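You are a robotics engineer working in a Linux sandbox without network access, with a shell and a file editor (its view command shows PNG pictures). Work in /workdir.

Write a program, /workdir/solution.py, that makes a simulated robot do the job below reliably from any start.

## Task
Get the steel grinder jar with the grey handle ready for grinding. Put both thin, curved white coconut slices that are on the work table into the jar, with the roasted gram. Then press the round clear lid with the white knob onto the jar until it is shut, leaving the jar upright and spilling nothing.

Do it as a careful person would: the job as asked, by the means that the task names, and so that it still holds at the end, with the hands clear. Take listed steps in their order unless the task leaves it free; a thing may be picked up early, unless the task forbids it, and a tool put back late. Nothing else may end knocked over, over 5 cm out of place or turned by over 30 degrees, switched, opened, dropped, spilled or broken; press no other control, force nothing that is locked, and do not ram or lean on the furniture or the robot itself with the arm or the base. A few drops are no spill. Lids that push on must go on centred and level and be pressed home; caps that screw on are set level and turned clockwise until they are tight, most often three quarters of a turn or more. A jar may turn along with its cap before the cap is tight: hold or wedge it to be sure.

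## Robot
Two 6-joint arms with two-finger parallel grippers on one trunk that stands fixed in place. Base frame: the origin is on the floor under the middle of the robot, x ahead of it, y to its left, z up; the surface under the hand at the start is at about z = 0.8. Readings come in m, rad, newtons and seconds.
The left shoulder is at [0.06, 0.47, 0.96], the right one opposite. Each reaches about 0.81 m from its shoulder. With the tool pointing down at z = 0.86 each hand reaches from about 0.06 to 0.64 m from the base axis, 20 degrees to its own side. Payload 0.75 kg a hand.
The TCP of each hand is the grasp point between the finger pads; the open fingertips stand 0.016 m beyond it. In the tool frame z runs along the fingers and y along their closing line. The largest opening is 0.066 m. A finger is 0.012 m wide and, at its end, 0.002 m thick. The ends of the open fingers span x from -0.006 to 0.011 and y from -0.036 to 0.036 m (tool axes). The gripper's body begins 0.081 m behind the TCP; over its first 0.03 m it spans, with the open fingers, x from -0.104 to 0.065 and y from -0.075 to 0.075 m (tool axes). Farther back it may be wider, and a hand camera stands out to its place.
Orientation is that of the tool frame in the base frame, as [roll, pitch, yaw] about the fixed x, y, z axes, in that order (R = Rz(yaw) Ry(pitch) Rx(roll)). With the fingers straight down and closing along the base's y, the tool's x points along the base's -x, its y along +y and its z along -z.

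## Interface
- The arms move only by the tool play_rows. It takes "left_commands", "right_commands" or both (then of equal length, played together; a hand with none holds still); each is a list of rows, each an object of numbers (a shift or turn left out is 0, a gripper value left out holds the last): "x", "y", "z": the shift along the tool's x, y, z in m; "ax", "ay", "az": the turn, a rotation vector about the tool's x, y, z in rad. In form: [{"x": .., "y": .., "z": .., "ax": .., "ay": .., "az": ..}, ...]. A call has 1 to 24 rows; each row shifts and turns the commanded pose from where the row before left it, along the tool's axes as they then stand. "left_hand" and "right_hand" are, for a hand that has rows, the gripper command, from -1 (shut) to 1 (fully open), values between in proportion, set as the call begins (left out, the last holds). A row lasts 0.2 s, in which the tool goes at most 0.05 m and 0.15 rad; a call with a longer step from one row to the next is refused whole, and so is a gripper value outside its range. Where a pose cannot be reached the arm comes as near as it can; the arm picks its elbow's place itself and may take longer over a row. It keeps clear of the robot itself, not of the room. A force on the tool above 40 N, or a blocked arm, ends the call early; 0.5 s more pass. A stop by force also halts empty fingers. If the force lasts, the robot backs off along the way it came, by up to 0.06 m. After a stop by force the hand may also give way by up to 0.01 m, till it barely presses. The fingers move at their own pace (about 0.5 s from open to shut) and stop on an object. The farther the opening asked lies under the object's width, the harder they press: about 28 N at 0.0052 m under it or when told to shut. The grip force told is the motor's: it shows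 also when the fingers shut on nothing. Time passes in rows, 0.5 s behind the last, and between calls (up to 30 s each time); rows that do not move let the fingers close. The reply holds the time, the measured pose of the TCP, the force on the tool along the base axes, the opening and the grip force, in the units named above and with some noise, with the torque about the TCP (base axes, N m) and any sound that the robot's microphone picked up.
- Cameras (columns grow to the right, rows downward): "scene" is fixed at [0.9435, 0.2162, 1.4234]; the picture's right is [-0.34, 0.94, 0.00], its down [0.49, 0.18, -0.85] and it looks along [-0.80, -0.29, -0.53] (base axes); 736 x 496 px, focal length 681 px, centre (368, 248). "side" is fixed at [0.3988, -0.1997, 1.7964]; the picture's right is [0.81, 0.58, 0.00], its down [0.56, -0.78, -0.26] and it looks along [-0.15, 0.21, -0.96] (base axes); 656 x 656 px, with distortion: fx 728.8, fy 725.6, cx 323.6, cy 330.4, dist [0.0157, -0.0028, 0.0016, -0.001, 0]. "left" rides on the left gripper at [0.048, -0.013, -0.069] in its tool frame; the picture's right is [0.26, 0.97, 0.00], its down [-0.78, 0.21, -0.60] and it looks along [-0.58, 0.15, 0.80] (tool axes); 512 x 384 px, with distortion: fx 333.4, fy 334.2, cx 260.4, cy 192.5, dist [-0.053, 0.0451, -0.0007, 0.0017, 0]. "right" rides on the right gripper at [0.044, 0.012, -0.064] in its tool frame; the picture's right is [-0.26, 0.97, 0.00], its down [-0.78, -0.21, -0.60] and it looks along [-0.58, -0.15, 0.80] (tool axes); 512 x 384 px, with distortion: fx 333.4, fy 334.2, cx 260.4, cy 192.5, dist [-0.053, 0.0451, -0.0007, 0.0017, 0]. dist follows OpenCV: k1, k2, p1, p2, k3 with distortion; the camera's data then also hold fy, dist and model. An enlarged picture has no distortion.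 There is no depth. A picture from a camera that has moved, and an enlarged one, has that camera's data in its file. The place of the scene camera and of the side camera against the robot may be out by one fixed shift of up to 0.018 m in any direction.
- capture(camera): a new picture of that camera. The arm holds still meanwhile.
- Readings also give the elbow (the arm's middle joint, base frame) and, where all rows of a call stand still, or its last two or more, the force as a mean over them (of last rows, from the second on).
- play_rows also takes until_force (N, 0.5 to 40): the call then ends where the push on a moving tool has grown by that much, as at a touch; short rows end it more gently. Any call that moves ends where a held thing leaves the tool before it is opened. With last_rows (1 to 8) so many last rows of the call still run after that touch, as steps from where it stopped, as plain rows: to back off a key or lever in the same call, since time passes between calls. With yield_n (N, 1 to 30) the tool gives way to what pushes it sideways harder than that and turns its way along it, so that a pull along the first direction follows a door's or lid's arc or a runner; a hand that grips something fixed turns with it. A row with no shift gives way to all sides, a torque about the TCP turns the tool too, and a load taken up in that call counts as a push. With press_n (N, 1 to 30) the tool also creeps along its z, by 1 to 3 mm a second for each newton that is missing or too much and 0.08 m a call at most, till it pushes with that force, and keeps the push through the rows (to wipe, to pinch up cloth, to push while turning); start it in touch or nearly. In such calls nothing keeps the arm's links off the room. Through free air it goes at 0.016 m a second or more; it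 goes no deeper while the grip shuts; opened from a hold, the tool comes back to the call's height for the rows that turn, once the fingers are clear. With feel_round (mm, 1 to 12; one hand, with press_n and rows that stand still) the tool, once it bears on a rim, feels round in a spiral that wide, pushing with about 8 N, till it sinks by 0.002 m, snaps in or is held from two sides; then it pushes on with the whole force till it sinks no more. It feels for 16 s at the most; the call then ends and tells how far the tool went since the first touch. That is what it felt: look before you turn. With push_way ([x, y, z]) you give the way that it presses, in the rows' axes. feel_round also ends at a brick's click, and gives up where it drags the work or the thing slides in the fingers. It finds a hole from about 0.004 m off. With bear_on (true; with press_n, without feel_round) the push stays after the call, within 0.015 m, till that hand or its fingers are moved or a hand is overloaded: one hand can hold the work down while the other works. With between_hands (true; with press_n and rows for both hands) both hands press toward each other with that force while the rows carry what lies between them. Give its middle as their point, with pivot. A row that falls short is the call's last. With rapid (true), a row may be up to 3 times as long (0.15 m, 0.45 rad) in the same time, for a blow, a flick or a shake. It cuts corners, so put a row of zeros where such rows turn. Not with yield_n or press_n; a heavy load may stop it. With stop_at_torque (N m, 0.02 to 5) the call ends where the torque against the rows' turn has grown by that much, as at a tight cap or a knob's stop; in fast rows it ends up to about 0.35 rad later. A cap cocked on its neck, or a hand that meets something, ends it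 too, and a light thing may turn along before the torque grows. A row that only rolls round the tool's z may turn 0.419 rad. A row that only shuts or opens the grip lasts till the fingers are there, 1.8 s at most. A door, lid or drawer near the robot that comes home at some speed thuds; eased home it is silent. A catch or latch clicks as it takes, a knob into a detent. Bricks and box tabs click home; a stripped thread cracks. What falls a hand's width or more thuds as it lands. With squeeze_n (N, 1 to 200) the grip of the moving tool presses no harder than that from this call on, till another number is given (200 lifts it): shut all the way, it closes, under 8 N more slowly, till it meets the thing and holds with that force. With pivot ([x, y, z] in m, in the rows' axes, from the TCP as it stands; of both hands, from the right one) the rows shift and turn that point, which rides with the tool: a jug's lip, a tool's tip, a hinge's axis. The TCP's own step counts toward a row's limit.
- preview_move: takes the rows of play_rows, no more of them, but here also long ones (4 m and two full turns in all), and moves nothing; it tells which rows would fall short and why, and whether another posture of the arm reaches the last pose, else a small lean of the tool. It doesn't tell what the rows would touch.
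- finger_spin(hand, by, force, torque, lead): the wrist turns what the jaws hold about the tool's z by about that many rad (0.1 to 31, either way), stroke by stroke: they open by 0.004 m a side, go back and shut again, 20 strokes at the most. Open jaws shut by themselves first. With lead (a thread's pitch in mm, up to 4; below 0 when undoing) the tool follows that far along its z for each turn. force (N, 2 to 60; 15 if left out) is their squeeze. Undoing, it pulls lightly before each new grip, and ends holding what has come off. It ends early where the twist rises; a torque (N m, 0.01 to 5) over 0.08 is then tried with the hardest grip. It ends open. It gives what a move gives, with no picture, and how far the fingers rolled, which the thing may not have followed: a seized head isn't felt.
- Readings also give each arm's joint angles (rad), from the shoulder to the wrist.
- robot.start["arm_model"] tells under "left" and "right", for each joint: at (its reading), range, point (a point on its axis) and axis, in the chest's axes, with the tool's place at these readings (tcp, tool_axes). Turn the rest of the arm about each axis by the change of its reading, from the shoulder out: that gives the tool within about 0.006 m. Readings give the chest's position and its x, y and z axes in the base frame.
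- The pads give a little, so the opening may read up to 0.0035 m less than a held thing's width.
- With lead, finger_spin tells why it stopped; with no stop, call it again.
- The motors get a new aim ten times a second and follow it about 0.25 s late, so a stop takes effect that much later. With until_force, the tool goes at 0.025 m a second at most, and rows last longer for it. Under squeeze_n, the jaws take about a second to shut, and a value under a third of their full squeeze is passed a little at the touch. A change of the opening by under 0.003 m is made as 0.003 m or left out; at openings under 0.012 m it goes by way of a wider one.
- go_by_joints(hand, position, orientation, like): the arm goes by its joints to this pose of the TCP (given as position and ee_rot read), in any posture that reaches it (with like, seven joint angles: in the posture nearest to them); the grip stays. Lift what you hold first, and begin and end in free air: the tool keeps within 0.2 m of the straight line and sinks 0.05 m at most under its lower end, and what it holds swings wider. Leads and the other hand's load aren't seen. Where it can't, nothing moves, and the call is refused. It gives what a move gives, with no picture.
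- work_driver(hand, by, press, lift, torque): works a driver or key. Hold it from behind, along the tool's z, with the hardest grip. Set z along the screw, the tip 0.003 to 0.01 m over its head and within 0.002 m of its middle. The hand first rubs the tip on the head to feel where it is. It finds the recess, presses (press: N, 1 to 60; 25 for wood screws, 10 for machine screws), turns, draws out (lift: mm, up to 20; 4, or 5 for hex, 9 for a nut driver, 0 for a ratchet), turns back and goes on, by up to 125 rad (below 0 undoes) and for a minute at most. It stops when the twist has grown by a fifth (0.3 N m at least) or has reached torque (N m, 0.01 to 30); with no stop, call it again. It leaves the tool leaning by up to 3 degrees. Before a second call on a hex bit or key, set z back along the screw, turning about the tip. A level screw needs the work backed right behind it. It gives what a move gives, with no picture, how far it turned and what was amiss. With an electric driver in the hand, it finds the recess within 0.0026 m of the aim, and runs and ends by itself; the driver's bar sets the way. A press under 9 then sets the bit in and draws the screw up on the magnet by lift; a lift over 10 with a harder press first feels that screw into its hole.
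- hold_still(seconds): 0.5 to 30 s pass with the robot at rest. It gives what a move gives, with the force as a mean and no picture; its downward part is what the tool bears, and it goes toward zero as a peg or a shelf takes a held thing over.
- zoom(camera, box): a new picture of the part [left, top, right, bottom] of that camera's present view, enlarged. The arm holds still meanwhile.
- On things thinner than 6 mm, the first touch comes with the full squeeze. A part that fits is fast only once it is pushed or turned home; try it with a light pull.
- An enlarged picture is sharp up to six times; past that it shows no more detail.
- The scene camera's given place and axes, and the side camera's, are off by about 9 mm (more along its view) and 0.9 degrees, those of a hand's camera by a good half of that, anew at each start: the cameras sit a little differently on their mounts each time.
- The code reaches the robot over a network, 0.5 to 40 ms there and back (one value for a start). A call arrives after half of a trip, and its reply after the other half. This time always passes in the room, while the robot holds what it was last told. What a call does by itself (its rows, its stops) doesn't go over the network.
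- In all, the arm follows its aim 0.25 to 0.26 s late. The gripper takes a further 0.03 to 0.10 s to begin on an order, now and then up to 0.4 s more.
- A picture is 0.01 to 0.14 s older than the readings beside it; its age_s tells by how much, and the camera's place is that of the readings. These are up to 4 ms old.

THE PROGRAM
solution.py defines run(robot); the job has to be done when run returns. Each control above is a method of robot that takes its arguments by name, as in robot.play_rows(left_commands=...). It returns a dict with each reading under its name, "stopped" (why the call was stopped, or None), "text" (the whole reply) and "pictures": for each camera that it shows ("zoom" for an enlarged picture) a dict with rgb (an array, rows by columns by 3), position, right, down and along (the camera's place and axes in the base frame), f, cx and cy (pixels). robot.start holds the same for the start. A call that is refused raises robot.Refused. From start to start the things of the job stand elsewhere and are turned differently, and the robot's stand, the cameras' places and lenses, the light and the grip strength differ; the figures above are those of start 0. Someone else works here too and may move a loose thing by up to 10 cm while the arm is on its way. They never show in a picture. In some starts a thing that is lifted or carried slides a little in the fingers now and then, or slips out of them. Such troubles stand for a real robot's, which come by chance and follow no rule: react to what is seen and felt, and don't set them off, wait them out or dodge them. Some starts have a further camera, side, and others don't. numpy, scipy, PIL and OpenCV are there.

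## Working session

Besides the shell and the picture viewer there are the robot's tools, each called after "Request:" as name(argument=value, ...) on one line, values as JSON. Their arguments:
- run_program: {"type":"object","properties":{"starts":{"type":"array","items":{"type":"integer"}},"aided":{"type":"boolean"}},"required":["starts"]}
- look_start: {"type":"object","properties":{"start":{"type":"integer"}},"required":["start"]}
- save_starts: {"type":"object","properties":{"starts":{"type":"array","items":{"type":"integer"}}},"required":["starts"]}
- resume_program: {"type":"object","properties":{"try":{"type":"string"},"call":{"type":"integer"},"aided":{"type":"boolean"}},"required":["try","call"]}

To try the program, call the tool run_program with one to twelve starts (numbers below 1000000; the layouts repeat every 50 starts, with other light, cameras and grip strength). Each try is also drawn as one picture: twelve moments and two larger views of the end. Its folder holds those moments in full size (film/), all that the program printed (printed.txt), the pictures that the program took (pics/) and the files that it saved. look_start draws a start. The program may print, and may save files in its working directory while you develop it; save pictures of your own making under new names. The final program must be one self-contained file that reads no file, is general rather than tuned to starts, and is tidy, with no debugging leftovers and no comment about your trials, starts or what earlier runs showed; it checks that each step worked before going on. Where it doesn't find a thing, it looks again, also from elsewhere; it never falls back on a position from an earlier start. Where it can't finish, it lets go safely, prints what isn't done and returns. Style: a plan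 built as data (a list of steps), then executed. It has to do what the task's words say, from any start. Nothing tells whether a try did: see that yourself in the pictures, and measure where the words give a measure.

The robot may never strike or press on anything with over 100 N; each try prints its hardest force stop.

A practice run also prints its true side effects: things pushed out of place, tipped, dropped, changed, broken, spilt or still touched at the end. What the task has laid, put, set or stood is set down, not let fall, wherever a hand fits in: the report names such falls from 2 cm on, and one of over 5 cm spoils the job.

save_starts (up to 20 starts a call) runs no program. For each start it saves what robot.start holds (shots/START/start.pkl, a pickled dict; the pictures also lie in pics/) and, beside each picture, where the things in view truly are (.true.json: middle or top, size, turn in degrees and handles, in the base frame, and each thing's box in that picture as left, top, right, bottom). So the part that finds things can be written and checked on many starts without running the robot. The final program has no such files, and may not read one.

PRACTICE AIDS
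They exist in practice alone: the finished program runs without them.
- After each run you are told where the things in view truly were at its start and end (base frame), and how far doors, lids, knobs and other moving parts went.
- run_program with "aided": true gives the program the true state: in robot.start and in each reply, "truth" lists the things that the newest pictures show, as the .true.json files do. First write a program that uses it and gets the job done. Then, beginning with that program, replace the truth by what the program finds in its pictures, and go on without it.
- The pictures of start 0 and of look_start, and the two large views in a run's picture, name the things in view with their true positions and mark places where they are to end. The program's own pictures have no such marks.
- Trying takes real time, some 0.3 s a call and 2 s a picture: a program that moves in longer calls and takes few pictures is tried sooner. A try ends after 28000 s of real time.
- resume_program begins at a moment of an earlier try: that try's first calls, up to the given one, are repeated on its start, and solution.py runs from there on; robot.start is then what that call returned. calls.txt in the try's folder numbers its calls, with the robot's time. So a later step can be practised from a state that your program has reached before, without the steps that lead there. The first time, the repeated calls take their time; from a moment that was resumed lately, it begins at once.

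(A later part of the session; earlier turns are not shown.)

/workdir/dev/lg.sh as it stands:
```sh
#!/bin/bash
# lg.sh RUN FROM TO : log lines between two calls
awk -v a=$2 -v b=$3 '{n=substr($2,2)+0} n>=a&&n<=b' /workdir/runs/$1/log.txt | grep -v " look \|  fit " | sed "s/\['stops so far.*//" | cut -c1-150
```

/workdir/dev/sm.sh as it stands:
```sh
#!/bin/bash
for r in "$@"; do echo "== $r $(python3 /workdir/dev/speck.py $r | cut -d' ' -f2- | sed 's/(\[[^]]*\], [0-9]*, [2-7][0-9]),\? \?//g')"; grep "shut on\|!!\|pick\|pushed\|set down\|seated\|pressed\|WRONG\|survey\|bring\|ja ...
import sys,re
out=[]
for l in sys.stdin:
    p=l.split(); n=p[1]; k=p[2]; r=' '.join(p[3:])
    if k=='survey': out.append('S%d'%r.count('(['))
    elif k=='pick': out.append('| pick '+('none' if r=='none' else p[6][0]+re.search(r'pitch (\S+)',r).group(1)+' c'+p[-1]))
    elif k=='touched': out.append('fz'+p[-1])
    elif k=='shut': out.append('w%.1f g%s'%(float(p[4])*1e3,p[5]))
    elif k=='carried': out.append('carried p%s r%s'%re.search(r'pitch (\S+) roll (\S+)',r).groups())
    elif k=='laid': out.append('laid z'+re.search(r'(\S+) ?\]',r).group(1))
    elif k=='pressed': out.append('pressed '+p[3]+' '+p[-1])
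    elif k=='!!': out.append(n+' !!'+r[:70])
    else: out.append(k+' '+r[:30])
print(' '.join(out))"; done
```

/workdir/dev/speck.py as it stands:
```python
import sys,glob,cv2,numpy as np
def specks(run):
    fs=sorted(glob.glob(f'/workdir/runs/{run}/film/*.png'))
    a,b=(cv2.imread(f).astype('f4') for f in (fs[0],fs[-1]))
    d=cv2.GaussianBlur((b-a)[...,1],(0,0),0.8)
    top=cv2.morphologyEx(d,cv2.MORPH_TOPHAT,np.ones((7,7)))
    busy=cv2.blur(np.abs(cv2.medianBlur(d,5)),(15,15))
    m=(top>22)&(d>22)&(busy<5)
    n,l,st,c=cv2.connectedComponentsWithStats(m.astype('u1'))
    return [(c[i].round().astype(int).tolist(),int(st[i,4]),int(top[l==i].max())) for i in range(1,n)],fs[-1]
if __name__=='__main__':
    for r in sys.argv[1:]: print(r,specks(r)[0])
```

```bash
cd /workdir; python3 - <<'E'
import json,glob
for pre in ('033','034','035','041','042'):
  for f in sorted(glob.glob(f'runs/{pre}*/res.jsonl')):
    R=[json.loads(l) for l in open(f)]
    if not R: continue
    if pre in('033','034'): continue
    print(f.split('/')[1], list(R[0].keys()) if f.endswith('035_start0/res.jsonl') else '')
    for kind in '45':
        rr=[r for r in R if r.get('kind')==kind]
        print('   ',kind,' '.join('%s:%.1f/%.0f%s'%(r.get('sq'),r['w']*1e3,r['g'],'!' if 'err' in r else '') for r in rr))
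E
grep -n "truth coconut" runs/037_start2/log.txt | head -30 | cut -c1-120; grep -n "truth coconut\|shut on" runs/037_start25/log.txt | cut -c1-120 | tail -n 40
```

```text
035_start0 ['n', 'kind', 'L', 'sq', 'start', 'c', 'rep', 'left', 'fz', 'w0', 'z0', 'w', 'g', 'z1', 'tilt', 'dt']
    4 5:8.9/6 9:8.1/14 5:12.9/4 5:9.2/3 7:18.9/4 5:8.5/7 7.9:7.4/14 7:7.8/8 9:7.8/14 7:7.0/15 5:19.6/4 5:7.8/14 5:7.4/16 7:7.8/8 9:7.4/19 7:8.1/5 5:12.2/4 7.9:7.4/13 5:14.4/4 7.9:6.7/15 5:16.6/3 7.9:7.4/10 5:5.6/0! 7.9:0.0/0 7:0.0/22 7.9:0.0/13 9:5.9/0 9:0.0/22 9:5.9/0 7:0.0/23 9:0.0/5 7:7.4/13 7.9:7.8/8 7:0.0/11 7.9:7.0/0 9:20.4/8 7:17.0/7 7:6.7/2 5:0.0/11
    5 7:5.9/8 9:5.9/10 7:5.9/9 5:6.3/5 5:0.0/21 7:0.0/16 7:0.0/0 5:4.1/0 5:17.8/4 7:6.7/11 9:6.3/19 5:6.3/13 7:6.3/8 5:5.9/7 7.9:6.3/9 5:6.7/7 5:5.9/6 7.9:0.0/0 7:6.3/9 9:0.0/22 9:6.3/9 7.9:6.3/13 5:20.7/3 7:5.9/9 7:5.9/10 7:5.6/9 7.9:5.9/17 7.9:6.7/6 5:5.9/7 7:5.6/9 9:6.3/17 7.9:6.3/16 9:6.7/22 7:7.4/5 5:17.0/5 9:6.3/9 5:6.7/19 7.9:0.0/0 7.9:5.9/11 7.9:6.3/5 7.9:14.4/6 7.9:6.3/9
035_start11 
    4 5:8.4/6 9:7.5/16 9:6.6/19 5:6.3/20 7:0.0/11 5:6.0/0 5:6.3/16 7.9:7.2/9 7:5.1/29! 7.9:5.4/16! 7.9:6.0/8 7.9:6.9/10 9:7.2/6 5:6.3/7 7:6.9/8 7:5.4/33! 5:6.3/7 5:6.3/7 9:5.1/33! 7:0.6/0 7.9:0.0/17 7.9:5.7/6! 5:5.4/7 7:6.0/7 7.9:4.8/9 9:4.2/9 9:5.7/2 7:0.0/0 5:5.4/7 9:4.8/12 5:5.1/33! 9:6.3/4 7:6.0/8 9:5.4/11 9:4.8/11 9:5.1/33! 9:6.6/6 9:5.1/12
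    5 9:7.2/9 5:6.6/19 7:6.0/8 9:7.2/10 9:6.3/16 7:6.0/8 7.9:5.4/9 9:5.4/9 9:5.4/11 7.9:5.4/8 7:19.5/4 7:6.0/17 5:12.9/4 7:6.0/32 9:5.7/8 9:5.7/11 9:6.6/10 9:6.3/11 5:5.4/7 7.9:6.0/7 7:4.8/8 7.9:6.0/8 5:19.2/4 9:6.3/13 5:18.0/3 7.9:6.0/8 7:5.7/10 7.9:5.7/8 7.9:6.0/8 9:5.7/11 5:12.9/4 9:6.0/14 7:5.7/10 7.9:5.4/8 7.9:6.0/9 5:6.0/7 5:19.5/3 5:6.3/7 5:14.1/7 5:6.9/5 5:6.3/16 7.9:6.6/7
035_start13 
    4 7:9.0/12 9:9.0/12 5:8.1/5 7:0.9/0 7:8.7/13 7.9:8.1/14 9:9.0/11 7:7.8/13 9:8.7/13 7:4.9/0! 5:8.1/10 7.9:7.5/13 5:8.7/4 5:9.0/3 7:8.4/12 9:7.2/13 7.9:8.4/13 7:13.6/5 9:8.1/14 9:8.1/14 7:8.1/14 5:7.0/19 9:7.5/9 7.9:7.5/6 7.9:7.0/16 5:7.0/14 7.9:7.2/15 7.9:7.8/7 5:7.2/15 7:7.5/7 9:7.5/8 7:7.0/16 7:7.0/15 7.9:0.3/0 7.9:7.0/18 5:7.5/11 5:7.8/6 7.9:7.0/15 7:7.5/10 7:7.0/15 5:7.8/4 5:6.1/0
    5 7:6.1/9 5:6.4/6 7.9:5.8/9 7.9:5.8/9 5:6.4/9 7.9:6.4/9 5:6.1/6 9:5.5/10 9:5.8/11 9:6.1/8 7.9:6.1/14 5:6.1/6 9:6.1/10 5:12.2/4 7:6.1/8 5:6.4/15 7:6.7/7 7:6.4/5 9:6.1/8 7:6.1/5 5:6.7/6 7.9:6.1/7! 9:6.7/11 7.9:6.1/14 9:6.1/11 9:6.1/14 9:6.4/11 5:0.0/20! 9:5.8/11 9:0.0/0 9:6.1/13 9:6.1/18 5:6.1/11 7.9:6.4/8 7.9:6.1/8 5:0.3/0 5:7.0/12 5:6.7/17 7.9:0.0/0 5:4.1/0 9:5.2/10 5:6.4/4
035_start18 
    4 5:9.2/11 7:9.0/12 7:8.6/9 9:8.3/17 7.9:8.5/15 7.9:8.6/13 7:8.3/16 7.9:8.3/17 5:8.8/11 5:8.6/12 9:8.5/14 5:8.8/6 9:8.5/14 7.9:8.5/16 7.9:9.5/5 7:8.5/16 7.9:8.5/15 5:8.5/12 5:8.1/7 7.9:8.1/14 5:7.0/27 7:8.1/8 7.9:7.9/12 9:7.6/20 7:11.0/5 7:8.6/6 5:7.2/7 9:7.0/19 7.9:7.0/20 7.9:7.0/18 9:7.6/11 7.9:7.9/6 7:7.2/12 7.9:6.8/18 5:7.0/7 7.9:6.8/19 5:7.0/13 7.9:6.7/19 9:6.7/19 9:6.7/24 7:6.8/16 7:6.8/21 5:6.8/21 5:7.2/13 7.9:6.8/19 7.9:8.1/4
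    5 7:6.1/11 5:6.5/8 7.9:6.8/23 7.9:7.0/16 7.9:11.2/5 7.9:6.1/7 7:16.6/4 9:17.6/7 9:5.9/11 7:2.5/6 7.9:6.8/19 5:17.6/4 7:7.0/20 5:7.0/19 9:7.4/11 9:7.0/18 7:15.8/4 7.9:17.3/6 9:6.5/6 5:6.3/7 7.9:6.1/8 5:7.2/4 7:10.1/5 9:14.6/6 5:13.1/3 9:6.7/24 9:6.5/11 7.9:6.7/15 5:14.6/5 7.9:7.4/5 9:6.7/8 9:6.1/24 7.9:16.7/6 7:16.4/4 7.9:14.0/5 9:12.4/5 7.9:17.5/6 7:14.8/6
035_start3 
    4 7.9:9.0/9 9:8.6/15 9:8.8/12 5:9.2/4 5:8.8/8 7:8.8/11 7:9.0/8 7.9:8.8/12 7:8.6/12 7.9:7.6/13 7.9:9.2/7 7:8.8/9 7.9:8.4/9 7.9:8.4/9 9:9.0/8 5:9.6/4 5:9.2/6 5:8.0/13 9:0.0/1! 7.9:8.0/14 7:8.6/12 7.9:8.4/14 7:8.6/8 5:9.2/5 7:8.2/9 7:8.4/13 9:8.4/12 7.9:8.6/10 7:8.6/12 7:9.2/5 5:9.0/5 7:8.8/8 5:7.8/14 7:9.0/8 7:9.4/4 9:8.8/10 7:9.0/7 7.9:8.4/14 9:8.6/11 7:9.2/4 9:8.6/12 7.9:8.8/10 5:8.4/11
    5 5:7.0/11 9:7.4/8 7.9:0.0/2! 7.9:7.6/9 9:7.6/12 7.9:6.8/12 7:4.0/0 7:8.0/6 9:6.8/14 9:4.0/0 7:0.0/6 7:7.6/5 5:6.4/17 7.9:6.4/19 7:7.0/5 5:8.0/8 9:7.2/8 7.9:7.8/8 7.9:6.6/13 7.9:2.8/0 5:0.0/13 5:7.6/3 9:6.4/19 7.9:6.6/17 7.9:7.2/9 7:6.0/11 7:6.0/12 7:7.6/6 7:6.8/15 7.9:6.8/7 7.9:6.2/8 9:8.0/8 9:8.0/10 5:7.6/15 5:6.8/17 9:6.6/10 9:5.6/11 9:6.8/11 7:0.0/18 5:6.4/15 7.9:6.4/12
035_start6 
    4 
    5 9:7.5/17 7.9:7.8/9 7:7.5/6 9:6.8/14 7.9:4.8/0 7.9:0.0/0 7.9:6.8/9 7.9:7.1/8 5:16.0/3 9:6.8/15 7:6.5/22 7:6.5/22 5:19.4/3 5:7.5/3 5:6.8/6 5:6.5/8 7.9:6.8/7 7:2.7/10 7:16.0/4 7.9:7.5/12 5:6.5/29 9:6.8/21 7:3.1/0 5:0.0/26 7.9:0.0/14 7:0.0/15 5:6.1/23 7:6.5/7 9:0.0/26 7.9:0.0/26 5:13.3/3 9:0.0/6 7:4.8/0 7:0.0/8 7:3.7/0 7.9:0.0/0 5:17.3/5 9:0.0/26
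035_start8 
    4 7:8.4/14 9:8.0/16 5:5.9/0! 7.9:7.7/8 7.9:4.6/0 5:8.4/13 7:8.8/7 7.9:7.7/13 7.9:0.0/22 7:7.0/8 9:0.0/16 7:0.0/6! 5:7.7/14 7:7.3/15 7:8.0/9 7.9:6.6/6 7.9:7.7/14 5:0.0/22! 5:8.0/9 7.9:7.7/14 7:7.7/16 9:6.3/9 5:7.0/12 7:7.3/7 7:8.8/6 5:8.0/12 9:8.0/12 7:7.0/16 7.9:8.4/6 7:8.8/4 7:7.3/6 9:0.0/0 9:7.3/8 9:5.3/0! 7:15.0/5 5:18.2/4 9:7.0/18 7:7.3/10 9:6.6/15 5:7.3/12 7:7.0/4 9:6.3/19 5:8.0/4 7:5.9/0!
    5 7.9:7.7/14 7.9:8.0/8 7:7.7/15 9:8.0/12 7:8.4/8 9:8.0/14 9:5.3/8 9:2.8/0 9:8.0/12 9:0.3/0 5:8.4/5 7.9:7.7/14 5:12.9/4 7.9:8.0/11 5:7.3/16 9:3.8/0! 7:7.3/15 9:8.4/10 5:8.8/4 7.9:8.0/12 9:8.4/9 5:8.8/5 5:8.4/13 5:8.0/15 9:7.7/16 9:7.7/16 7:7.0/15 7:7.0/14 7:6.6/15 9:6.6/18 7.9:7.0/14 5:7.0/16 9:8.0/12 5:8.0/11 9:8.0/16 9:8.0/14 5:17.8/6 5:16.1/4 7:8.0/10 7.9:8.0/9 7.9:8.8/8 7:8.4/16 9:8.4/7 9:8.0/13
035_start9 
    4 9:8.4/16 7:8.4/16 7.9:0.0/25 9:0.0/0 7:17.1/5 5:8.7/12 7:6.1/25 7:6.5/0 7:14.4/8 5:7.2/17 5:8.0/5 7:7.2/19 9:7.2/20 5:8.0/6 5:7.2/16 9:7.6/10 7:6.8/8 7:7.2/6 7:7.2/7 7:6.8/8 5:7.2/5 9:6.8/17 9:6.8/16 9:6.8/12 5:16.3/3 7:7.2/8 7:6.5/20 9:0.0/0 7.9:6.8/14 9:6.5/22 9:7.2/8 9:6.8/8 9:6.8/11 5:7.2/6 7:7.2/6 9:6.5/23 7.9:6.5/19 9:6.5/18 7.9:6.8/21 5:12.2/5 9:6.8/8 5:7.2/5
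    5 7.9:0.0/26 7:0.0/3 9:6.1/11 7:6.1/9 7:7.2/6 5:6.1/7 5:6.1/6 7.9:6.1/7 7.9:6.1/8 5:6.5/7 5:0.0/26 7:0.0/10 7:6.8/6 5:6.5/20 7:6.5/8 7:6.5/7 7.9:6.1/8 7.9:6.5/8 5:6.1/7 9:3.4/0 7.9:6.1/8 5:4.2/0 9:5.7/12 7:6.1/8 5:6.1/7 5:0.0/12! 9:6.1/11 9:5.3/9 7:6.1/15 5:7.6/4 9:6.1/8 9:6.8/9 7.9:6.5/11 9:6.8/6 9:6.5/8 5:6.1/8 7.9:6.8/7 5:4.2/0 9:5.7/12 7:6.1/8 7.9:6.1/7 7.9:6.1/8 9:6.1/10 7:6.5/8 7.9:6.1/15 9:6.1/12
041_start20 
    4 10:8.6/16 10:8.3/17 10:8.3/17 5:8.6/12 10:7.9/19 5:8.3/6 10:7.9/18 5:6.6/25 5:17.5/3 7.5:27.7/5 7.5:7.3/9 7.5:36.3/4 7.5:26.4/5 7.5:29.4/4 10:16.5/8 7.5:6.9/17 5:7.9/3 7.5:6.6/22 10:7.3/8 5:25.1/4 10:6.9/14 7.5:6.9/20 7.5:7.6/5 7.5:6.9/13 7.5:28.4/4 7.5:27.1/5 7.5:27.1/5 5:7.9/4 7.5:7.6/5 7.5:7.6/5
    5 7.5:7.3/14 7.5:6.6/22 7.5:7.6/5 7.5:5.9/8 10:5.6/11 10:5.6/12 7.5:7.3/6 10:6.3/12 7.5:6.3/6 10:5.9/11 10:5.9/11 10:0.0/2 7.5:5.9/20 7.5:0.0/3 7.5:0.0/0
041_start23 
    4 7.5:9.4/7 7.5:8.6/15 7.5:9.4/7 10:8.2/18 7.5:9.1/6 10:8.9/9 10:9.1/8 7.5:8.6/13 7.5:8.4/15 7.5:8.4/14 10:7.9/19 5:8.4/13 10:8.9/8 7.5:8.2/9 7.5:8.9/8 10:8.4/16 7.5:8.4/7 10:0.0/26! 5:8.6/12 5:7.9/13 7.5:8.4/7
    5 10:5.8/12 7.5:5.5/8 10:5.0/11 7.5:5.8/8 7.5:5.5/8 5:6.2/7 7.5:5.8/9 5:6.2/6 5:6.2/5
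041_start27 
    4 5:36.4/6 5:36.4/6 10:9.8/6 7.5:21.6/4 5:27.2/4 10:8.1/15 10:7.0/18 7.5:7.6/5 7.5:7.8/6 10:29.7/7 7.5:32.2/5 7.5:30.8/5 7.5:23.5/6 7.5:28.0/5 10:18.5/8 7.5:30.5/9 7.5:29.1/5 10:20.7/10 10:28.0/9 10:27.7/9 5:36.1/4 7.5:8.4/9 7.5:8.1/6 7.5:7.6/10 7.5:28.3/6 7.5:27.2/6 10:26.3/8
    5 7.5:7.6/7 10:6.7/22 5:7.6/4 7.5:5.9/6 7.5:9.0/3 10:6.2/9 10:6.7/12 7.5:7.3/5 5:6.2/21
041_start9 
    4 7.5:8.4/17 10:8.0/19 10:8.4/9 7.5:8.4/7 7.5:8.0/6 7.5:7.6/11 10:6.5/10 7.5:6.5/8 7.5:6.5/8 10:8.0/8 10:7.2/23 7.5:8.0/5 10:6.1/24 10:6.1/10 5:5.7/7 10:6.5/26 10:6.5/23 7.5:6.1/8 7.5:6.5/22 7.5:7.2/8 10:6.5/22 7.5:7.2/6 7.5:6.5/20 10:6.5/22 7.5:7.2/10 7.5:6.5/25 7.5:7.2/5 10:6.5/23 7.5:6.5/23 10:5.7/10! 10:6.5/24 7.5:7.2/8 7.5:6.5/22
    5 7.5:6.5/10 10:6.5/27 7.5:7.2/8 7.5:6.5/8 10:6.1/11 10:5.7/11 7.5:6.1/7 10:5.7/12 7.5:6.1/8 10:5.7/12 7.5:6.1/6 7.5:5.7/9 7.5:5.7/9 7.5:5.7/9 5:0.0/26
042_start12 
    4 7.5:9.5/4 4:8.9/12 7.5:9.5/4 11:10.2/0 7.5:7.8/13 4:6.9/27! 4:4.8/29! 7.5:6.1/3 4:6.3/2 7.5:9.2/1 7.5:6.5/1 11:9.5/0 4:7.3/0 11:6.6/1 7.5:9.3/0 4:7.6/0 7.5:9.2/0 7.5:9.7/0 7.5:8.9/0 7.5:9.9/2 7.5:7.0/0 7.5:7.8/0 4:6.6/2 7.5:6.5/3 7.5:6.5/2 4:5.7/9 7.5:5.8/8 7.5:6.3/3 7.5:8.3/1 7.5:8.3/1 7.5:6.3/3 7.5:6.7/1 11:7.9/2 7.5:7.3/0 7.5:6.5/2 11:6.7/1 4:7.9/0
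    5 4:5.4/30! 4:5.8/4 7.5:8.4/1 4:7.0/0 7.5:7.2/0 7.5:8.5/0 7.5:5.8/9 7.5:7.6/0 7.5:8.5/0 11:7.3/0 11:6.5/1 7.5:8.1/0 4:6.1/2 4:6.7/4 4:6.7/2 7.5:11.4/0 7.5:7.2/1 7.5:7.8/0 7.5:7.6/0 7.5:7.8/0 7.5:6.1/2 4:8.3/1 7.5:8.7/1 11:8.4/1 7.5:7.3/0 7.5:5.8/3 4:7.0/0 4:6.3/2 4:5.8/5 7.5:6.7/0 7.5:7.3/0 4:7.0/0 11:10.5/0 4:6.9/0
042_start20 
    4 4:12.2/3 4:7.3/22 4:17.2/3 11:7.3/15 4:7.3/17 11:7.3/17 4:7.6/13 11:7.3/14 11:7.6/19 7.5:12.5/5 7.5:15.8/5 7.5:17.8/5 7.5:13.9/5 7.5:14.2/5 4:23.1/3 7.5:7.6/12 11:7.6/16 7.5:11.9/0 4:17.8/3 11:7.6/16 4:7.9/4! 7.5:14.9/6 7.5:14.9/5 7.5:9.9/7 7.5:7.9/4 7.5:6.9/12 7.5:5.3/30! 11:9.2/5 7.5:8.9/4 7.5:6.9/3
    5 7.5:6.6/20 7.5:10.6/0 7.5:6.3/21 7.5:7.9/2 4:5.9/0 4:7.3/0 7.5:7.3/0! 4:8.9/0 7.5:6.6/12 4:7.6/2 4:7.3/0 4:5.6/15 7.5:8.9/0 7.5:7.3/0 7.5:9.6/0 7.5:9.6/0 4:10.9/3 7.5:6.3/6 4:6.6/3 11:8.9/0 7.5:6.6/0 7.5:6.6/1 4:5.6/14 4:7.6/0 7.5:7.9/0 11:7.6/0 7.5:9.2/0 4:6.6/4 4:5.9/22 11:9.9/0 4:5.9/0
042_start27 
    4 11:8.4/15 11:7.8/19 4:11.2/0! 7.5:17.1/6 11:8.7/5 4:15.4/4 4:16.0/3 7.5:8.7/0 7.5:11.5/5 4:11.2/0! 7.5:7.3/7 7.5:7.8/4 7.5:7.0/12 7.5:16.8/8 4:19.0/4 7.5:16.5/6 7.5:10.1/7 4:19.0/3 4:17.1/3 4:6.7/17 11:8.4/0 7.5:5.6/31! 7.5:7.0/4 7.5:7.6/2 7.5:9.2/2 7.5:5.6/23 4:6.7/6 7.5:5.6/25! 4:19.3/3 11:9.5/11 7.5:16.5/5
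    5 7.5:9.0/3 4:16.2/2 4:19.0/2 7.5:11.8/5 11:9.0/0 4:7.6/9 4:16.2/4 4:7.3/6 7.5:7.3/20 7.5:5.9/20 11:8.7/0 7.5:9.0/0 4:6.7/14 4:6.2/22 4:7.3/4 11:8.1/5 4:5.6/32! 4:7.0/1 7.5:7.0/4! 11:8.4/4 11:7.3/3 4:7.6/1 7.5:10.1/3 7.5:8.7/0 7.5:5.9/33! 11:7.3/3 11:10.9/0 7.5:11.8/0 4:7.0/4 4:7.8/0 11:8.1/0 4:5.9/16 7.5:7.6/2 7.5:6.7/1!
042_start9 
    4 7.5:11.8/5 4:9.9/2 4:8.4/15 7.5:8.7/10 7.5:8.4/15 7.5:8.4/13 4:8.4/5 7.5:9.1/4! 7.5:8.7/4! 4:13.3/3 4:8.7/3 7.5:8.0/15 4:6.5/25 4:8.4/4 11:8.4/13 4:8.0/6! 4:6.8/9! 7.5:6.5/21 7.5:11.0/0 7.5:7.6/2 4:7.2/8 7.5:6.5/21 7.5:8.0/7 4:8.0/4 7.5:6.8/14 7.5:9.5/0 7.5:6.8/14 4:7.2/4!
    5 7.5:7.2/1 4:7.6/1 4:5.7/14 7.5:5.7/25 7.5:8.4/0 7.5:6.8/3 4:7.6/1 7.5:6.8/2 7.5:8.4/0 4:5.7/14 4:6.8/1 7.5:8.0/1 4:8.0/0 7.5:9.1/0 4:8.0/0 7.5:6.8/4 7.5:9.5/0 7.5:8.0/0 7.5:6.8/2 11:8.7/0 4:12.5/2 11:7.6/2 11:7.6/2 7.5:9.1/0 7.5:6.8/1 11:8.0/0 4:6.8/2 4:6.5/3 4:7.2/0 7.5:10.3/0 4:7.2/1 7.5:5.7/26 4:6.1/8 11:7.2/1 7.5:7.2/0 7.5:6.8/2
2:   0.0 #0       truth coconut slice0.052 [ 0.428 -0.155  0.803] 34 -58.0
3:   0.0 #0       truth coconut slice0.043 [ 0.305 -0.11   0.803] 8 -114.0
67: 147.5 #62       truth coconut slice0.052 [ 0.426 -0.156  0.805] 13 -57.0
70: 149.0 #63       truth coconut slice0.052 [ 0.422 -0.16   0.809] 12 -58.0
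72: 150.2 #64       truth coconut slice0.052 [ 0.425 -0.157  0.82 ] 13 -58.0
74: 151.9 #65       truth coconut slice0.052 [ 0.426 -0.157  0.862] 13 -58.0
76: 153.9 #66       truth coconut slice0.052 [ 0.425 -0.158  0.954] 13 -58.0
78: 157.7 #67       truth coconut slice0.052 [0.379 0.016 0.965] 26 -35.0
80: 158.8 #68       truth coconut slice0.052 [0.377 0.018 0.951] 27 -35.0
87: 161.1 #71       truth coconut slice0.052 [0.378 0.016 0.94 ] 27 -34.0
89: 162.0 #72       truth coconut slice0.052 [0.378 0.014 0.933] 26 -34.0
91: 163.8 #73       truth coconut slice0.052 [0.38  0.015 0.935] 26 -34.0
93: 166.1 #74       truth coconut slice0.052 [0.38  0.017 0.911] 27 -34.0
95: 167.3 #75       truth coconut slice0.052 [0.378 0.014 0.905] 26 -34.0
97: 168.4 #76       truth coconut slice0.052 [0.378 0.016 0.901] 26 -34.0
99: 169.6 #77       truth coconut slice0.052 [0.378 0.016 0.896] 27 -34.0
101: 170.5 #78       truth coconut slice0.052 [0.378 0.014 0.891] 26 -34.0
103: 171.4 #79       truth coconut slice0.052 [0.379 0.014 0.883] 26 -34.0
110: 173.4 #82       truth coconut slice0.052 [0.393 0.018 0.861] 110 -71.0
112: 175.7 #83       truth coconut slice0.052 [0.393 0.018 0.861] 109 -72.0
115: 179.4 #85       truth coconut slice0.052 [0.393 0.018 0.861] 108 -72.0
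143: 234.3 #108       truth coconut slice0.052 [0.393 0.018 0.861] 107 -72.0
163: 289.1 #127       truth coconut slice0.052 [0.393 0.018 0.861] 106 -72.0
185: 323.9 #140       truth coconut slice0.052 [0.393 0.018 0.861] 105 -72.0
202: 341.6 #153       truth coconut slice0.052 [0.393 0.018 0.861] 104 -73.0
207: 345.4 #157       truth coconut slice0.052 [0.393 0.018 0.861] 103 -73.0
213: 349.4 #161       truth coconut slice0.052 [0.393 0.018 0.861] 102 -73.0
218: 355.2 #164       truth coconut slice0.052 [0.393 0.018 0.86 ] 101 -73.0
219: 355.2 #164       truth coconut slice0.043 [ 0.306 -0.109  0.803] 8 -99.0
222: 356.8 #165       truth coconut slice0.043 [ 0.303 -0.112  0.809] 8 -99.0
625:1072.4 #491       truth coconut slice0.043 [0.405 0.115 0.856] 167 -75.0
627:1073.7 #492       truth coconut slice0.052 [0.371 0.082 0.948] 36 -154.0
628:1073.7 #492       truth coconut slice0.043 [0.405 0.115 0.856] 168 -75.0
635:1075.3 #495       truth coconut slice0.052 [0.373 0.089 0.928] 35 -154.0
636:1075.3 #495       truth coconut slice0.043 [0.405 0.115 0.856] 167 -75.0
638:1077.0 #496       truth coconut slice0.052 [0.378 0.096 0.898] 35 -154.0
640:1078.3 #497       truth coconut slice0.052 [0.377 0.094 0.89 ] 35 -154.0
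642:1079.2 #498       truth coconut slice0.052 [0.377 0.094 0.882] 35 -154.0
643:1079.2 #498       truth coconut slice0.043 [0.405 0.115 0.856] 168 -75.0
645:1080.2 #499       truth coconut slice0.052 [0.376 0.095 0.876] 35 -154.0
646:1080.2 #499       truth coconut slice0.043 [0.405 0.115 0.856] 167 -75.0
653:1082.0 #502       truth coconut slice0.052 [0.379 0.103 0.861] 24 -150.0
654:1082.0 #502       truth coconut slice0.043 [0.405 0.115 0.856] 168 -75.0
657:1085.7 #504       truth coconut slice0.043 [0.405 0.114 0.856] 168 -75.0
679:1106.8 #518       truth coconut slice0.052 [0.379 0.103 0.86 ] 24 -150.0
680:1106.8 #518       truth coconut slice0.043 [0.405 0.114 0.855] 168 -75.0
685:1109.8 #521       truth coconut slice0.052 [0.379 0.103 0.86 ] 25 -150.0
689:1112.5 #524       truth coconut slice0.052 [0.379 0.103 0.86 ] 26 -150.0
696:1118.9 #529       truth coconut slice0.052 [0.379 0.103 0.86 ] 27 -149.0
702:1123.7 #532       truth coconut slice0.052 [0.379 0.103 0.86 ] 28 -149.0
707:1128.8 #534       truth coconut slice0.052 [0.379 0.103 0.86 ] 29 -149.0
708:1128.8 #534       truth coconut slice0.043 [0.405 0.114 0.855] 169 -75.0
711:1129.9 #535       truth coconut slice0.052 [0.379 0.103 0.86 ] 30 -149.0
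712:1129.9 #535       truth coconut slice0.043 [0.405 0.114 0.855] 168 -75.0
715:1129.9 #537       truth coconut slice0.052 [0.379 0.103 0.86 ] 31 -149.0
721:1129.9 #539       truth coconut slice0.052 [0.379 0.103 0.86 ] 32 -149.0
728:1132.0 #540       truth coconut slice0.052 [0.379 0.103 0.86 ] 38 -150.0
735:1134.6 #544       truth coconut slice0.052 [0.379 0.103 0.86 ] 39 -150.0
743:1136.7 #545       truth coconut slice0.052 [0.379 0.103 0.86 ] 38 -150.0
755:1138.8 #549       truth coconut slice0.043 [0.405 0.114 0.855] 169 -75.0
760:1141.1 #551       truth coconut slice0.052 [0.379 0.103 0.86 ] 37 -150.0
763:1142.6 #552       truth coconut slice0.052 [0.379 0.102 0.86 ] 37 -150.0
768:1144.4 #554       truth coconut slice0.043 [0.405 0.114 0.855] 168 -75.0
779:1145.6 #557       truth coconut slice0.043 [0.405 0.114 0.855] 169 -75.0
782:1146.8 #558       truth coconut slice0.052 [0.379 0.104 0.86 ] 37 -149.0
783:1146.8 #558       truth coconut slice0.043 [0.404 0.115 0.855] 169 -75.0
788:1148.5 #559       truth coconut slice0.043 [0.404 0.115 0.855] 168 -75.0
792:1150.0 #560       truth coconut slice0.052 [0.379 0.103 0.86 ] 37 -149.0
793:1150.0 #560       truth coconut slice0.043 [0.404 0.115 0.855] 169 -75.0
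797:1155.2 #563       truth coconut slice0.052 [0.379 0.103 0.86 ] 36 -149.0
```

```bash
cd /workdir; cat dev/e17.py; cat dev/e16.py | head -60; head -c 600 runs/040_start5/res.jsonl; echo; sed -n 1,3p runs/046_start4/calls.txt | cut -c1-300; grep -n "held thing" runs/046_start4/log.txt | cut -c1-100
```

```text
import random, json
def _tr(name):
    return [v for k,v in _ST['last'].items() if k.startswith(name)][0]
_OUT=open('res.jsonl','w')
def _e2e(arc,inset=0.003):
    chord=(arc.line[0]+arc.line[-1])/2+inset*direction(arc.facing)
    for flip in (0.0,np.pi):
        yield Option(0,hand_pose(chord,arc.facing+flip,0.0,point=FINGERTIP),0.0,OPEN)
def _refind(job,arm,name):
    arm.load=None; arm.grip(OPEN); arm.rise(); job.look(arm)
    c=_tr(name)[0].copy(); c[2]=TABLE; views=[]
    for slant in (5,25):
        o=cheapest(arm,viewpoints(c,0.25,np.radians(slant),np.radians(-20+slant*0.6)),job.jar)
        if o is None: continue
        arm.move(o.pose); views.append(job.look(arm))
    g=Grid.around(c[:2],0.07,0.001)
    arcs=[a for a in find_slices(paleness(views,g,()),g,False) if apart(a.middle,c)<0.025]
    return arcs[0] if arcs else None
def _carry(job,arm,R,legs,z):
    here=arm.pose.copy(); A=here.copy(); B=here.copy()
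    A[:3,3]=(0.37,arm.side*R['y'][0],z); B[:3,3]=(0.37,arm.side*R['y'][1],z); R['dist']=0
    for k in range(legs):
        a=arm.pose[:3,3].copy()
        try: arm.move((A,B)[k%2],0.03)
        finally: R['dist']+=np.linalg.norm(a-arm.pose[:3,3])
        R['ws'].append((arm.opening,arm.squeeze)); job.check_load(arm)
        if R['kind']=='lid':
            v=job.look(arm); lid=fit_band([v],LID_RING,v.hand@job.lid_in_hand,3,(0.012,0.005,0.002))
            R.setdefault('in',[]).append(None if lid is None else _mm((np.linalg.inv(v.hand)@lid)[:3,3]).tolist())
    return A,B
def _exp(robot):
    job=Job(robot); rnd=random.Random(int(robot.start['left_position'][0]*1e6)+5)
    job.survey(); arm=job.arms[1]; job.arms[0].park()
    arcs={('coconut slice0.05' if a.radius>0.027 else 'coconut slice0.04'):a for a in job.slices}; job.slices=[]
    for name,arc in arcs.items():
        end=_ST['t']+380
        while _ST['t']<end and arc is not None:
            mode,sq=rnd.choice(_MODES)
            g=cheapest(arm,_e2e(arc) if mode=='e2e' else slice_grasps(arc),job.jar,job.lid)
            if g is None: break
            R=dict(n=_ST['n'],kind=name[-1],mode=mode,sq=sq,tilt0=_tr(name)[1],stage='approach',ws=[],y=(0.2,0.33) if name==list(arcs)[0] else (0.15,0.28))
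            try:
                arm.rise(); arm.grip(g.opening); arm.travel(g.pose)
                arm.move(arm.raised(g.pose,0.028),0.02); job.look(arm)
                arm.touch_down(shifted(g.pose,-UP*0.002)); R['stage']='shut'
                arm.grip(0.0,max(sq,7.5)); R['ws'].append((arm.opening,arm.squeeze))
                if arm.opening<(0.03 if mode=='e2e' else 0.003): raise Trouble('missed')
                R['stage']='lift'; to_tool=np.linalg.inv(arm.pose); z0=arm.pose[2,3]
                arm.move(arm.raised(arm.pose,0.014),0.012,within=0.004); job.check_load(arm)
                if sq<7.5: arm.play([arm.command]*8,squeeze_n=sq,**{arm.name+'_hand':-1})
                R['ws'].append((arm.opening,arm.squeeze)); R['z']=rnd.choice([0.85,0.88]); arm.move(arm.raised(arm.pose,R['z']-arm.pose[2,3]),0.02); R['stage']='carry'
                A,B=_carry(job,arm,R,16,R['z']); R['stage']='ok'
                B[2,3]=z0+0.004; arm.lower(B)
            except Trouble as e: R['err']=str(e)[-60:]; R['at']=arm.pose[:3,3].tolist(); R['g']=arm.squeeze
            arc=_refind(job,arm,name); R['lands']=_tr(name)[0].tolist()
            print(json.dumps(R),file=_OUT,flush=True)
    job.survey(); arm,g=job.take_lid(); job.other(arm).park(); arm.play([arm.command]*8,squeeze_n=5,**{arm.name+'_hand':-1})
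    R=dict(n=_ST['n'],kind='lid',mode='knob',sq=5,ws=[],y=(0.27,0.40),stage='carry')
    try: _carry(job,arm,R,20,0.98)
    except Trouble as e: R['err']=str(e)[-60:]
    print(json.dumps(R),file=_OUT,flush=True)
_MODES=[('e2e',3),('e2e',14),('e2e',17),('across',3)]
_run=_exp
_KEEP=False

import random, json
def _tr(name):
    return [v for k,v in _ST['last'].items() if k.startswith(name)][0]
_PICS=[]
def _e2e(arc,inset):
    chord=(arc.line[0]+arc.line[-1])/2+inset*direction(arc.facing)
    for flip in (0.0,np.pi):
        yield Option(0,hand_pose(chord,arc.facing+flip,0.0,point=FINGERTIP),0.0,OPEN)
def _snap(job,arm,tag,dist):
    v=arm.capture(place(arm.pose,box((-0.025,0.025),(-0.032,0.032),(0.012,0.022))) if tag[0]!='lid' else None)
    _PICS.append(dict(tag=tag,t=_ST['t'],dist=dist,rgb=v.rgb.astype('u1'),f=v.lens[0,0],c=v.lens[:2,2],w=arm.opening,g=arm.squeeze))
def _shake(job,arm,tag,legs,still):
    dist=0; _snap(job,arm,tag+('start',),dist)
    for k in range(still):
        arm.note(job.robot.hold_still(seconds=10)); _snap(job,arm,tag+('still',),dist); job.check_load(arm)
    here=arm.pose.copy(); A=here.copy(); B=here.copy(); A[:2,3]=(0.38,arm.side*0.2); B[:2,3]=(0.38,arm.side*0.32)
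    for k in range(legs):
        a=arm.pose[:3,3].copy()
        try: arm.move((A,B)[k%2],0.03)
        finally: dist+=apart(a,arm.pose[:3,3]); _snap(job,arm,tag+('move',),dist)
        job.check_load(arm)
def _exp(robot):
    job=Job(robot); rnd=random.Random(int(robot.start['left_position'][0]*1e6))
    try:
      for cyc in range(2):
        job.free_hands(); job.survey()
        while job.slices:
            arc=job.slices.pop(0); name='coconut slice0.05' if arc.radius>0.027 else 'coconut slice0.04'
            mode=('e2e','across')[cyc]
            arm,g=job.choose_pick(list(_e2e(arc,0.003) if mode=='e2e' else slice_grasps(arc)),lambda g:(),job.lid)
            if arm is None: continue
            try:
                job.pinch(arm,g,arc)
                job.lift(arm,0.0,place(arm.pose,FINGERTIP)-UP*0.005,arc.line+UP*0.003)
                _shake(job,arm,(mode,name[-1]),14,4)
                job.set_down(arm); print(mode,name[-1],'kept')
            except Trouble as e:
                print(mode,name[-1],str(e)[-60:]); arm.load=None; arm.grip(OPEN); arm.rise()
      arm,g=job.take_lid(); job.other(arm).park()
      _shake(job,arm,('lid',),30,0); job.set_down(arm)
    finally: pickle.dump(_PICS,open('pics.pkl','wb'))
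_run=_exp
_KEEP=False
{"n": 39, "kind": "4", "mode": "across", "sq": 3, "tilt0": 8, "stage": "ok", "ws": [[0.0086, 13.3], [0.0085, 14.0], [0.0085, 13.3], [0.0085, 13.4], [0.0085, 13.1], [0.0085, 13.6], [0.0085, 12.9], [0.0085, 13.1], [0.0085, 13.7], [0.0085, 13.6], [0.0085, 13.2], [0.0085, 14.0], [0.0085, 13.8], [0.0085, 13.0], [0.0085, 13.1], [0.0085, 13.2], [0.0085, 13.6], [0.0085, 13.7]], "y": [0.2, 0.33], "z": 0.88, "dist": 1.9437387326094515, "lands": [0.364, -0.332, 0.803]}
{"n": 88, "kind": "4", "mode": "across", "sq": 3, "tilt0": 8, "stage": "carry", "ws": [[0.0085, 15.0], [0.0085, 14.7], [0.0083, 14.8], [0
1 5.4 s play_rows
2 6.9 s play_rows
3 8.4 s play_rows
172: 324.9 #145      r [ 242.1 -144.4  916.4] F [2.8 4.  1.4] w 0.0314 g 0.1 stopped in row 7 (right
174: 324.9 #145 !! carry the right arm was stopped in row 7 (right hand): the held thing left the to
259: 488.7 #216      r [ 312.2 -167.2  857. ] F [1.7 2.7 0.1] w 0.0312 g 0.2 stopped in row 12 (righ
261: 488.7 #216 !! carry the right arm was stopped in row 12 (right hand): the held thing left the t
348: 653.3 #288      r [356.1 -93.2 852.6] F [4.1 4.9 1.5] w 0.0304 g 0.1 stopped in row 9 (right ha
350: 653.3 #288 !! carry the right arm was stopped in row 9 (right hand): the held thing left the to
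593:1033.7 #468      r [394.5 -84.5 857.2] F [2.9 2.8 1.4] w 0.03 g 0.2 stopped in row 10 (right han
595:1033.7 #468 !! carry the right arm was stopped in row 10 (right hand): the held thing left the t
715:1231.4 #557      r [262.5  14.2 900.1] F [-0.6 -2.1 -1.6] w 0.0315 g 0.1 stopped in row 8 (right
718:1231.4 #557 !! lay_slice the right arm was stopped in row 8 (right hand): the held thing left th
```

```bash
cd /workdir; dev/lg.sh 046_start4 136 147 | cut -c1-130; dev/lg.sh 046_start4 210 218 | cut -c1-130;  dev/lg.sh 046_start4 282 290 | cut -c1-130; dev/lg.sh 046_start4 545 560 | cut -c1-130
```

```text
 309.6 #136      r [ 243.9 -142.3  815.5] F [ -8.6 -13.1  15. ] w 0.0659 g 0.2  
 310.6 #137      r [ 244.  -142.3  815.5] F [-8.1 -9.9 16.8] w 0.0659 g 0.3  
 310.6 #137 lowered [-0.2  0.4  1.5 -0.5 -2.1  4. ]
 311.7 #138      r [ 243.9 -142.3  815.6] F [-0.1  1.3 -0.4] w 0.0659 g 0.0  
 313.3 #139      r [ 243.9 -142.3  815.5] F [-0.07  1.2  -0.19] w 0.0659 g 0.1  
 314.8 #140      r [ 244.2 -142.3  815.5] F [-0.93 -1.53 10.91] w 0.0659 g 0.0  
 316.3 #141      r [ 244.  -142.3  815.5] F [1.06 1.93 4.99] w 0.0659 g 0.1  
 316.3 #141 touched [-0.2  0.4  1.5] 4.99
 319.7 #142      r [ 243.7 -142.3  815.5] F [-0.61  0.67  4.62] w 0.0428 g 5.0  
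 319.7 #142       truth coconut slice0.043 [ 0.248 -0.145  0.803] 7 -124.0
 319.7 #142 shut on 0.0428 5.0
 321.2 #143      r [ 243.5 -143.1  825.5] F [ 0.8  3.  -8.9] w 0.0421 g 5.9  
 321.2 #143       truth coconut slice0.043 [ 0.249 -0.146  0.813] 7 -124.0
 322.1 #144      r [ 244.1 -141.8  829.4] F [ 6.9 11.5 -7.5] w 0.0421 g 6.1  
 322.1 #144       truth coconut slice0.043 [ 0.249 -0.145  0.817] 7 -124.0
 322.1 #144 lifted 0.0421
 324.9 #145      r [ 242.1 -144.4  916.4] F [2.8 4.  1.4] w 0.0314 g 0.1 stopped in row 7 (right hand): the held thing left the to
 324.9 #145       truth coconut slice0.043 [ 0.282 -0.217  0.803] 8 138.0
 324.9 #145 !! carry the right arm was stopped in row 7 (right hand): the held thing left the tool; the commanded pose is now the 
 326.5 #146      l [ 203.2  238.8 1120.2] F [-2.67  0.55 -3.59] w 0.0659 g 0.1  
 328.0 #147      r [ 242.  -144.6  916.2] F [2.06 3.03 1.7 ] w 0.0314 g 0.1  
 476.3 #210      r [ 283.5 -207.4  815.8] F [-4.49 -4.9  10.64] w 0.0659 g 0.0  
 477.8 #211      r [ 283.5 -207.2  816. ] F [-5.56 -6.69  4.66] w 0.0659 g 0.1  
 477.8 #211 touched [1.5 1.  2. ] 4.66
 481.2 #212      r [ 285.  -207.7  815.9] F [-2.03 -4.86  4.87] w 0.0423 g 4.9  
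 481.2 #212 shut on 0.0423 4.9
 482.7 #213      r [ 282.5 -209.4  825.2] F [-1.3 -1.1 -9.9] w 0.0423 g 5.0  
 482.7 #213       truth coconut slice0.043 [ 0.279 -0.218  0.813] 7 139.0
 483.9 #214      r [ 285.5 -206.5  830.7] F [ 1.2  2.1 -6.3] w 0.0423 g 4.6  
 483.9 #214       truth coconut slice0.043 [ 0.282 -0.215  0.818] 9 139.0
 483.9 #214 lifted 0.0423
 485.4 #215      r [ 284.  -208.4  851.6] F [ -1.6  -0.7 -11. ] w 0.0423 g 5.0  
 485.4 #215       truth coconut slice0.043 [ 0.281 -0.217  0.839] 9 139.0
 488.7 #216      r [ 312.2 -167.2  857. ] F [1.7 2.7 0.1] w 0.0312 g 0.2 stopped in row 12 (right hand): the held thing left the t
 488.7 #216       truth coconut slice0.043 [ 0.297 -0.176  0.801] 172 63.0
 488.7 #216 !! carry the right arm was stopped in row 12 (right hand): the held thing left the tool; the commanded pose is now the
 490.3 #217      l [ 203.1  239.6 1120.5] F [-2.66  0.85 -3.62] w 0.0659 g 0.0  
 491.8 #218      r [ 312.1 -167.3  856.9] F [0.55 1.39 0.18] w 0.029 g 0.1  
 641.3 #282      r [ 288.6 -169.8  815.6] F [-0.49 -0.69 10.21] w 0.0659 g 0.3  
 642.8 #283      r [ 288.5 -169.8  815.6] F [-2.19 -2.39  4.69] w 0.0659 g 0.1  
 642.8 #283 touched [0.5 0.6 1.6] 4.69
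 646.1 #284      r [ 289.8 -169.9  815.6] F [-1.13 -1.73  2.97] w 0.0426 g 4.7  
 646.1 #284       truth coconut slice0.043 [ 0.298 -0.172  0.801] 173 62.0
 646.1 #284 shut on 0.0426 4.7
 647.7 #285      r [ 287.6 -172.3  824. ] F [ -1.2  -1.1 -10.1] w 0.0424 g 4.3  
 647.7 #285       truth coconut slice0.043 [ 0.296 -0.175  0.81 ] 173 62.0
 648.8 #286      r [ 289.5 -169.   831. ] F [-0.1  0.6 -8.5] w 0.0424 g 3.7  
 648.8 #286       truth coconut slice0.043 [ 0.298 -0.171  0.817] 173 62.0
 648.8 #286 lifted 0.0424
 650.4 #287      r [ 289.1 -168.7  849.8] F [-0.3 -1.  -9.8] w 0.0424 g 4.8  
 650.4 #287       truth coconut slice0.043 [ 0.298 -0.171  0.836] 173 62.0
 653.3 #288      r [356.1 -93.2 852.6] F [4.1 4.9 1.5] w 0.0304 g 0.1 stopped in row 9 (right hand): the held thing left the tool;
 653.3 #288       truth coconut slice0.043 [ 0.355 -0.1    0.803] 8 -104.0
 653.3 #288 !! carry the right arm was stopped in row 9 (right hand): the held thing left the tool; the commanded pose is now the 
 654.9 #289      l [ 201.1  236.6 1121.1] F [-1.78  0.23 -3.3 ] w 0.0659 g 0.1  
 656.4 #290      r [356.1 -93.4 852.4] F [2.94 4.01 0.69] w 0.0304 g 0.1  
1205.5 #545      r [436.4 -81.5 819.4] F [-3.4 -2.8 -6.9] w 0.0501 g 5.7  
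1205.5 #545       truth coconut slice0.052 [ 0.437 -0.085  0.807] 30 -95.0
1206.9 #546      r [438.7 -79.8 826.4] F [ 2.5  4.1 -6.7] w 0.0501 g 5.6  
1206.9 #546       truth coconut slice0.052 [ 0.439 -0.082  0.814] 29 -95.0
1206.9 #546 lifted 0.0501
1210.0 #547      r [437.4 -79.8 945.3] F [-1.7  0.  -9.8] w 0.0497 g 5.3  
1210.0 #547       truth coconut slice0.052 [ 0.438 -0.083  0.933] 28 -102.0
1215.4 #548      r [394.6 -84.5 948.8] F [18.5 19.1  2.5] w 0.0489 g 6.4  
1215.4 #548       truth coconut slice0.052 [ 0.401 -0.093  0.937] 22 -20.0
1219.3 #549      r [371.  -87.3 950. ] F [13.6 14.1 -0.1] w 0.0489 g 6.0  
1219.3 #549       truth coconut slice0.052 [ 0.381 -0.093  0.938] 16 25.0
1220.9 #550      r [365.7 -88.2 931.6] F [3.9 2.7 5.5] w 0.0489 g 5.7  
1220.9 #550       truth coconut slice0.052 [ 0.376 -0.094  0.919] 16 26.0
1220.9 #550       truth coconut slice0.043 [ 0.289 -0.005  0.859] 3 -111.0
1220.9 #550 carried [ 102.5 -102.5  112.5] pitch 10 roll 0 twist 1.5
1220.9 #552 jar True [263.7  14.9]
1224.3 #553      r [313.3 -34.4 925.9] F [-11.4 -17.4  -3.5] w 0.0489 g 6.6  
1224.3 #553       truth coconut slice0.052 [ 0.322 -0.038  0.914] 16 26.0
1225.8 #554      r [299.  -22.7 927.2] F [-10.2 -17.4  -3.7] w 0.0489 g 6.2  
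1225.8 #554       truth coconut slice0.052 [ 0.308 -0.027  0.916] 16 26.0
1227.6 #555      r [284.7  -3.1 926.4] F [1.1 0.6 3.5] w 0.0489 g 6.4  
1227.6 #555       truth coconut slice0.052 [ 0.294 -0.007  0.915] 16 25.0
1228.9 #556      r [283.3  -6.  917.7] F [1.3 5.1 6.5] w 0.0489 g 6.2  
1228.9 #556       truth coconut slice0.052 [ 0.292 -0.01   0.906] 16 25.0
1231.4 #557      r [262.5  14.2 900.1] F [-0.6 -2.1 -1.6] w 0.0315 g 0.1 stopped in row 8 (right hand): the held thing left the to
1231.4 #557       truth coconut slice0.052 [0.267 0.001 0.86 ] 13 -61.0
1231.4 #557       truth coconut slice0.043 [ 0.289 -0.006  0.859] 6 -111.0
1231.4 #557 !! lay_slice the right arm was stopped in row 8 (right hand): the held thing left the tool; the commanded pose is now 
1232.9 #558      l [ 259.7  254.3 1121.5] F [ 4.81 -2.02  6.04] w 0.0659 g 0.1  
1232.9 #558       truth coconut slice0.052 [0.267 0.001 0.86 ] 21 -60.0
1234.5 #559      r [262.5  14.2 900.2] F [-1.4  -2.06 -1.3 ] w 0.0315 g 0.2  
1234.5 #559       truth coconut slice0.052 [0.267 0.002 0.86 ] 24 -59.0
1236.2 #560      r [262.3  14.  899.1] F [ 5.06 10.71  2.43] w 0.0435 g 0.0  
```

```bash
cd /workdir; grep -h "heard" runs/0[34]*/log.txt | grep -o "heard[^']*" | sed 's/[0-9.]\+/N/g' | sort | uniq -c | sort -rn | head; grep -n "heard" runs/037_start25/log.txt runs/037_start2/log.txt | cut -c1-260; dev/sm.sh 037_start25 2>/dev/null | cut -c1-1500; cat runs/037_start25/printed.txt
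```

```text
     54 heard: thud
     24 heard: snap
      5 heard: thud, thud
runs/037_start25/log.txt:81: 160.4 #71      r [ 474.4 -112.6  960.7] F [10.7  9.2  5.1] w 0.0003 g 0.0 stopped in row 7 (right hand): the held thing left the tool; the commanded pose is now the measured one ['heard: thud']
runs/037_start25/log.txt:778:1145.6 #557      l [379.3  83.8 942.8] F [ 6.  -9.2 12.8] w 0.0282 g 33.0  ['heard: snap']
runs/037_start2/log.txt:445: 568.0 #282      l [363.6   3.  941.6] F [-7.9 10.9 14.3] w 0.0282 g 33.0  ['heard: snap']
== 037_start25 []
S2 | pick r0 c4.8 fz5.71 w9.9 g7.2 S2 | pick none | pick r20 c2.2 fz5.72 w5.8 g6.8 #147 !!drag_slice the right arm was stopped in row 4 (right hand): the held t S2 | pick l0 c2.6 fz3.35 w6.1 g7.9 S2 | pick l0 c3.2 fz4.74 w7.4 g12.1 bring 1.2s (array([ 5.5, 8.9, 88. ]) | pick none | pick r-10 c1.2 fz3.29 w7.4 g6.8 S1 | pick r0 c0.2 fz6.45 w6.1 g8.2 S1 | pick r0 c0.2 fz5.29 w6.1 g8.0 bring 0.8s (array([-8.4, 4.6, 89.8]) | pick l0 c0.0 bring 0.4s (array([ -1.4, -1.4, 144. seated True pressed True -9.1]
put the first slice into the jar: the right arm was stopped in row 7 (right hand): the held thing left the tool; the commanded pose is now the measured one
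put the first slice into the jar: the right arm was stopped in row 4 (right hand): the held thing left the tool; the commanded pose is now the measured one
put the first slice into the jar: the left arm was stopped in row 5 (left hand): the held thing left the tool; the commanded pose is now the measured one
put the second slice into the jar: the right arm was stopped in row 5 (right hand): the held thing left the tool; the commanded pose is now the measured one
Done: both slices are in the jar and its lid is shut.
```

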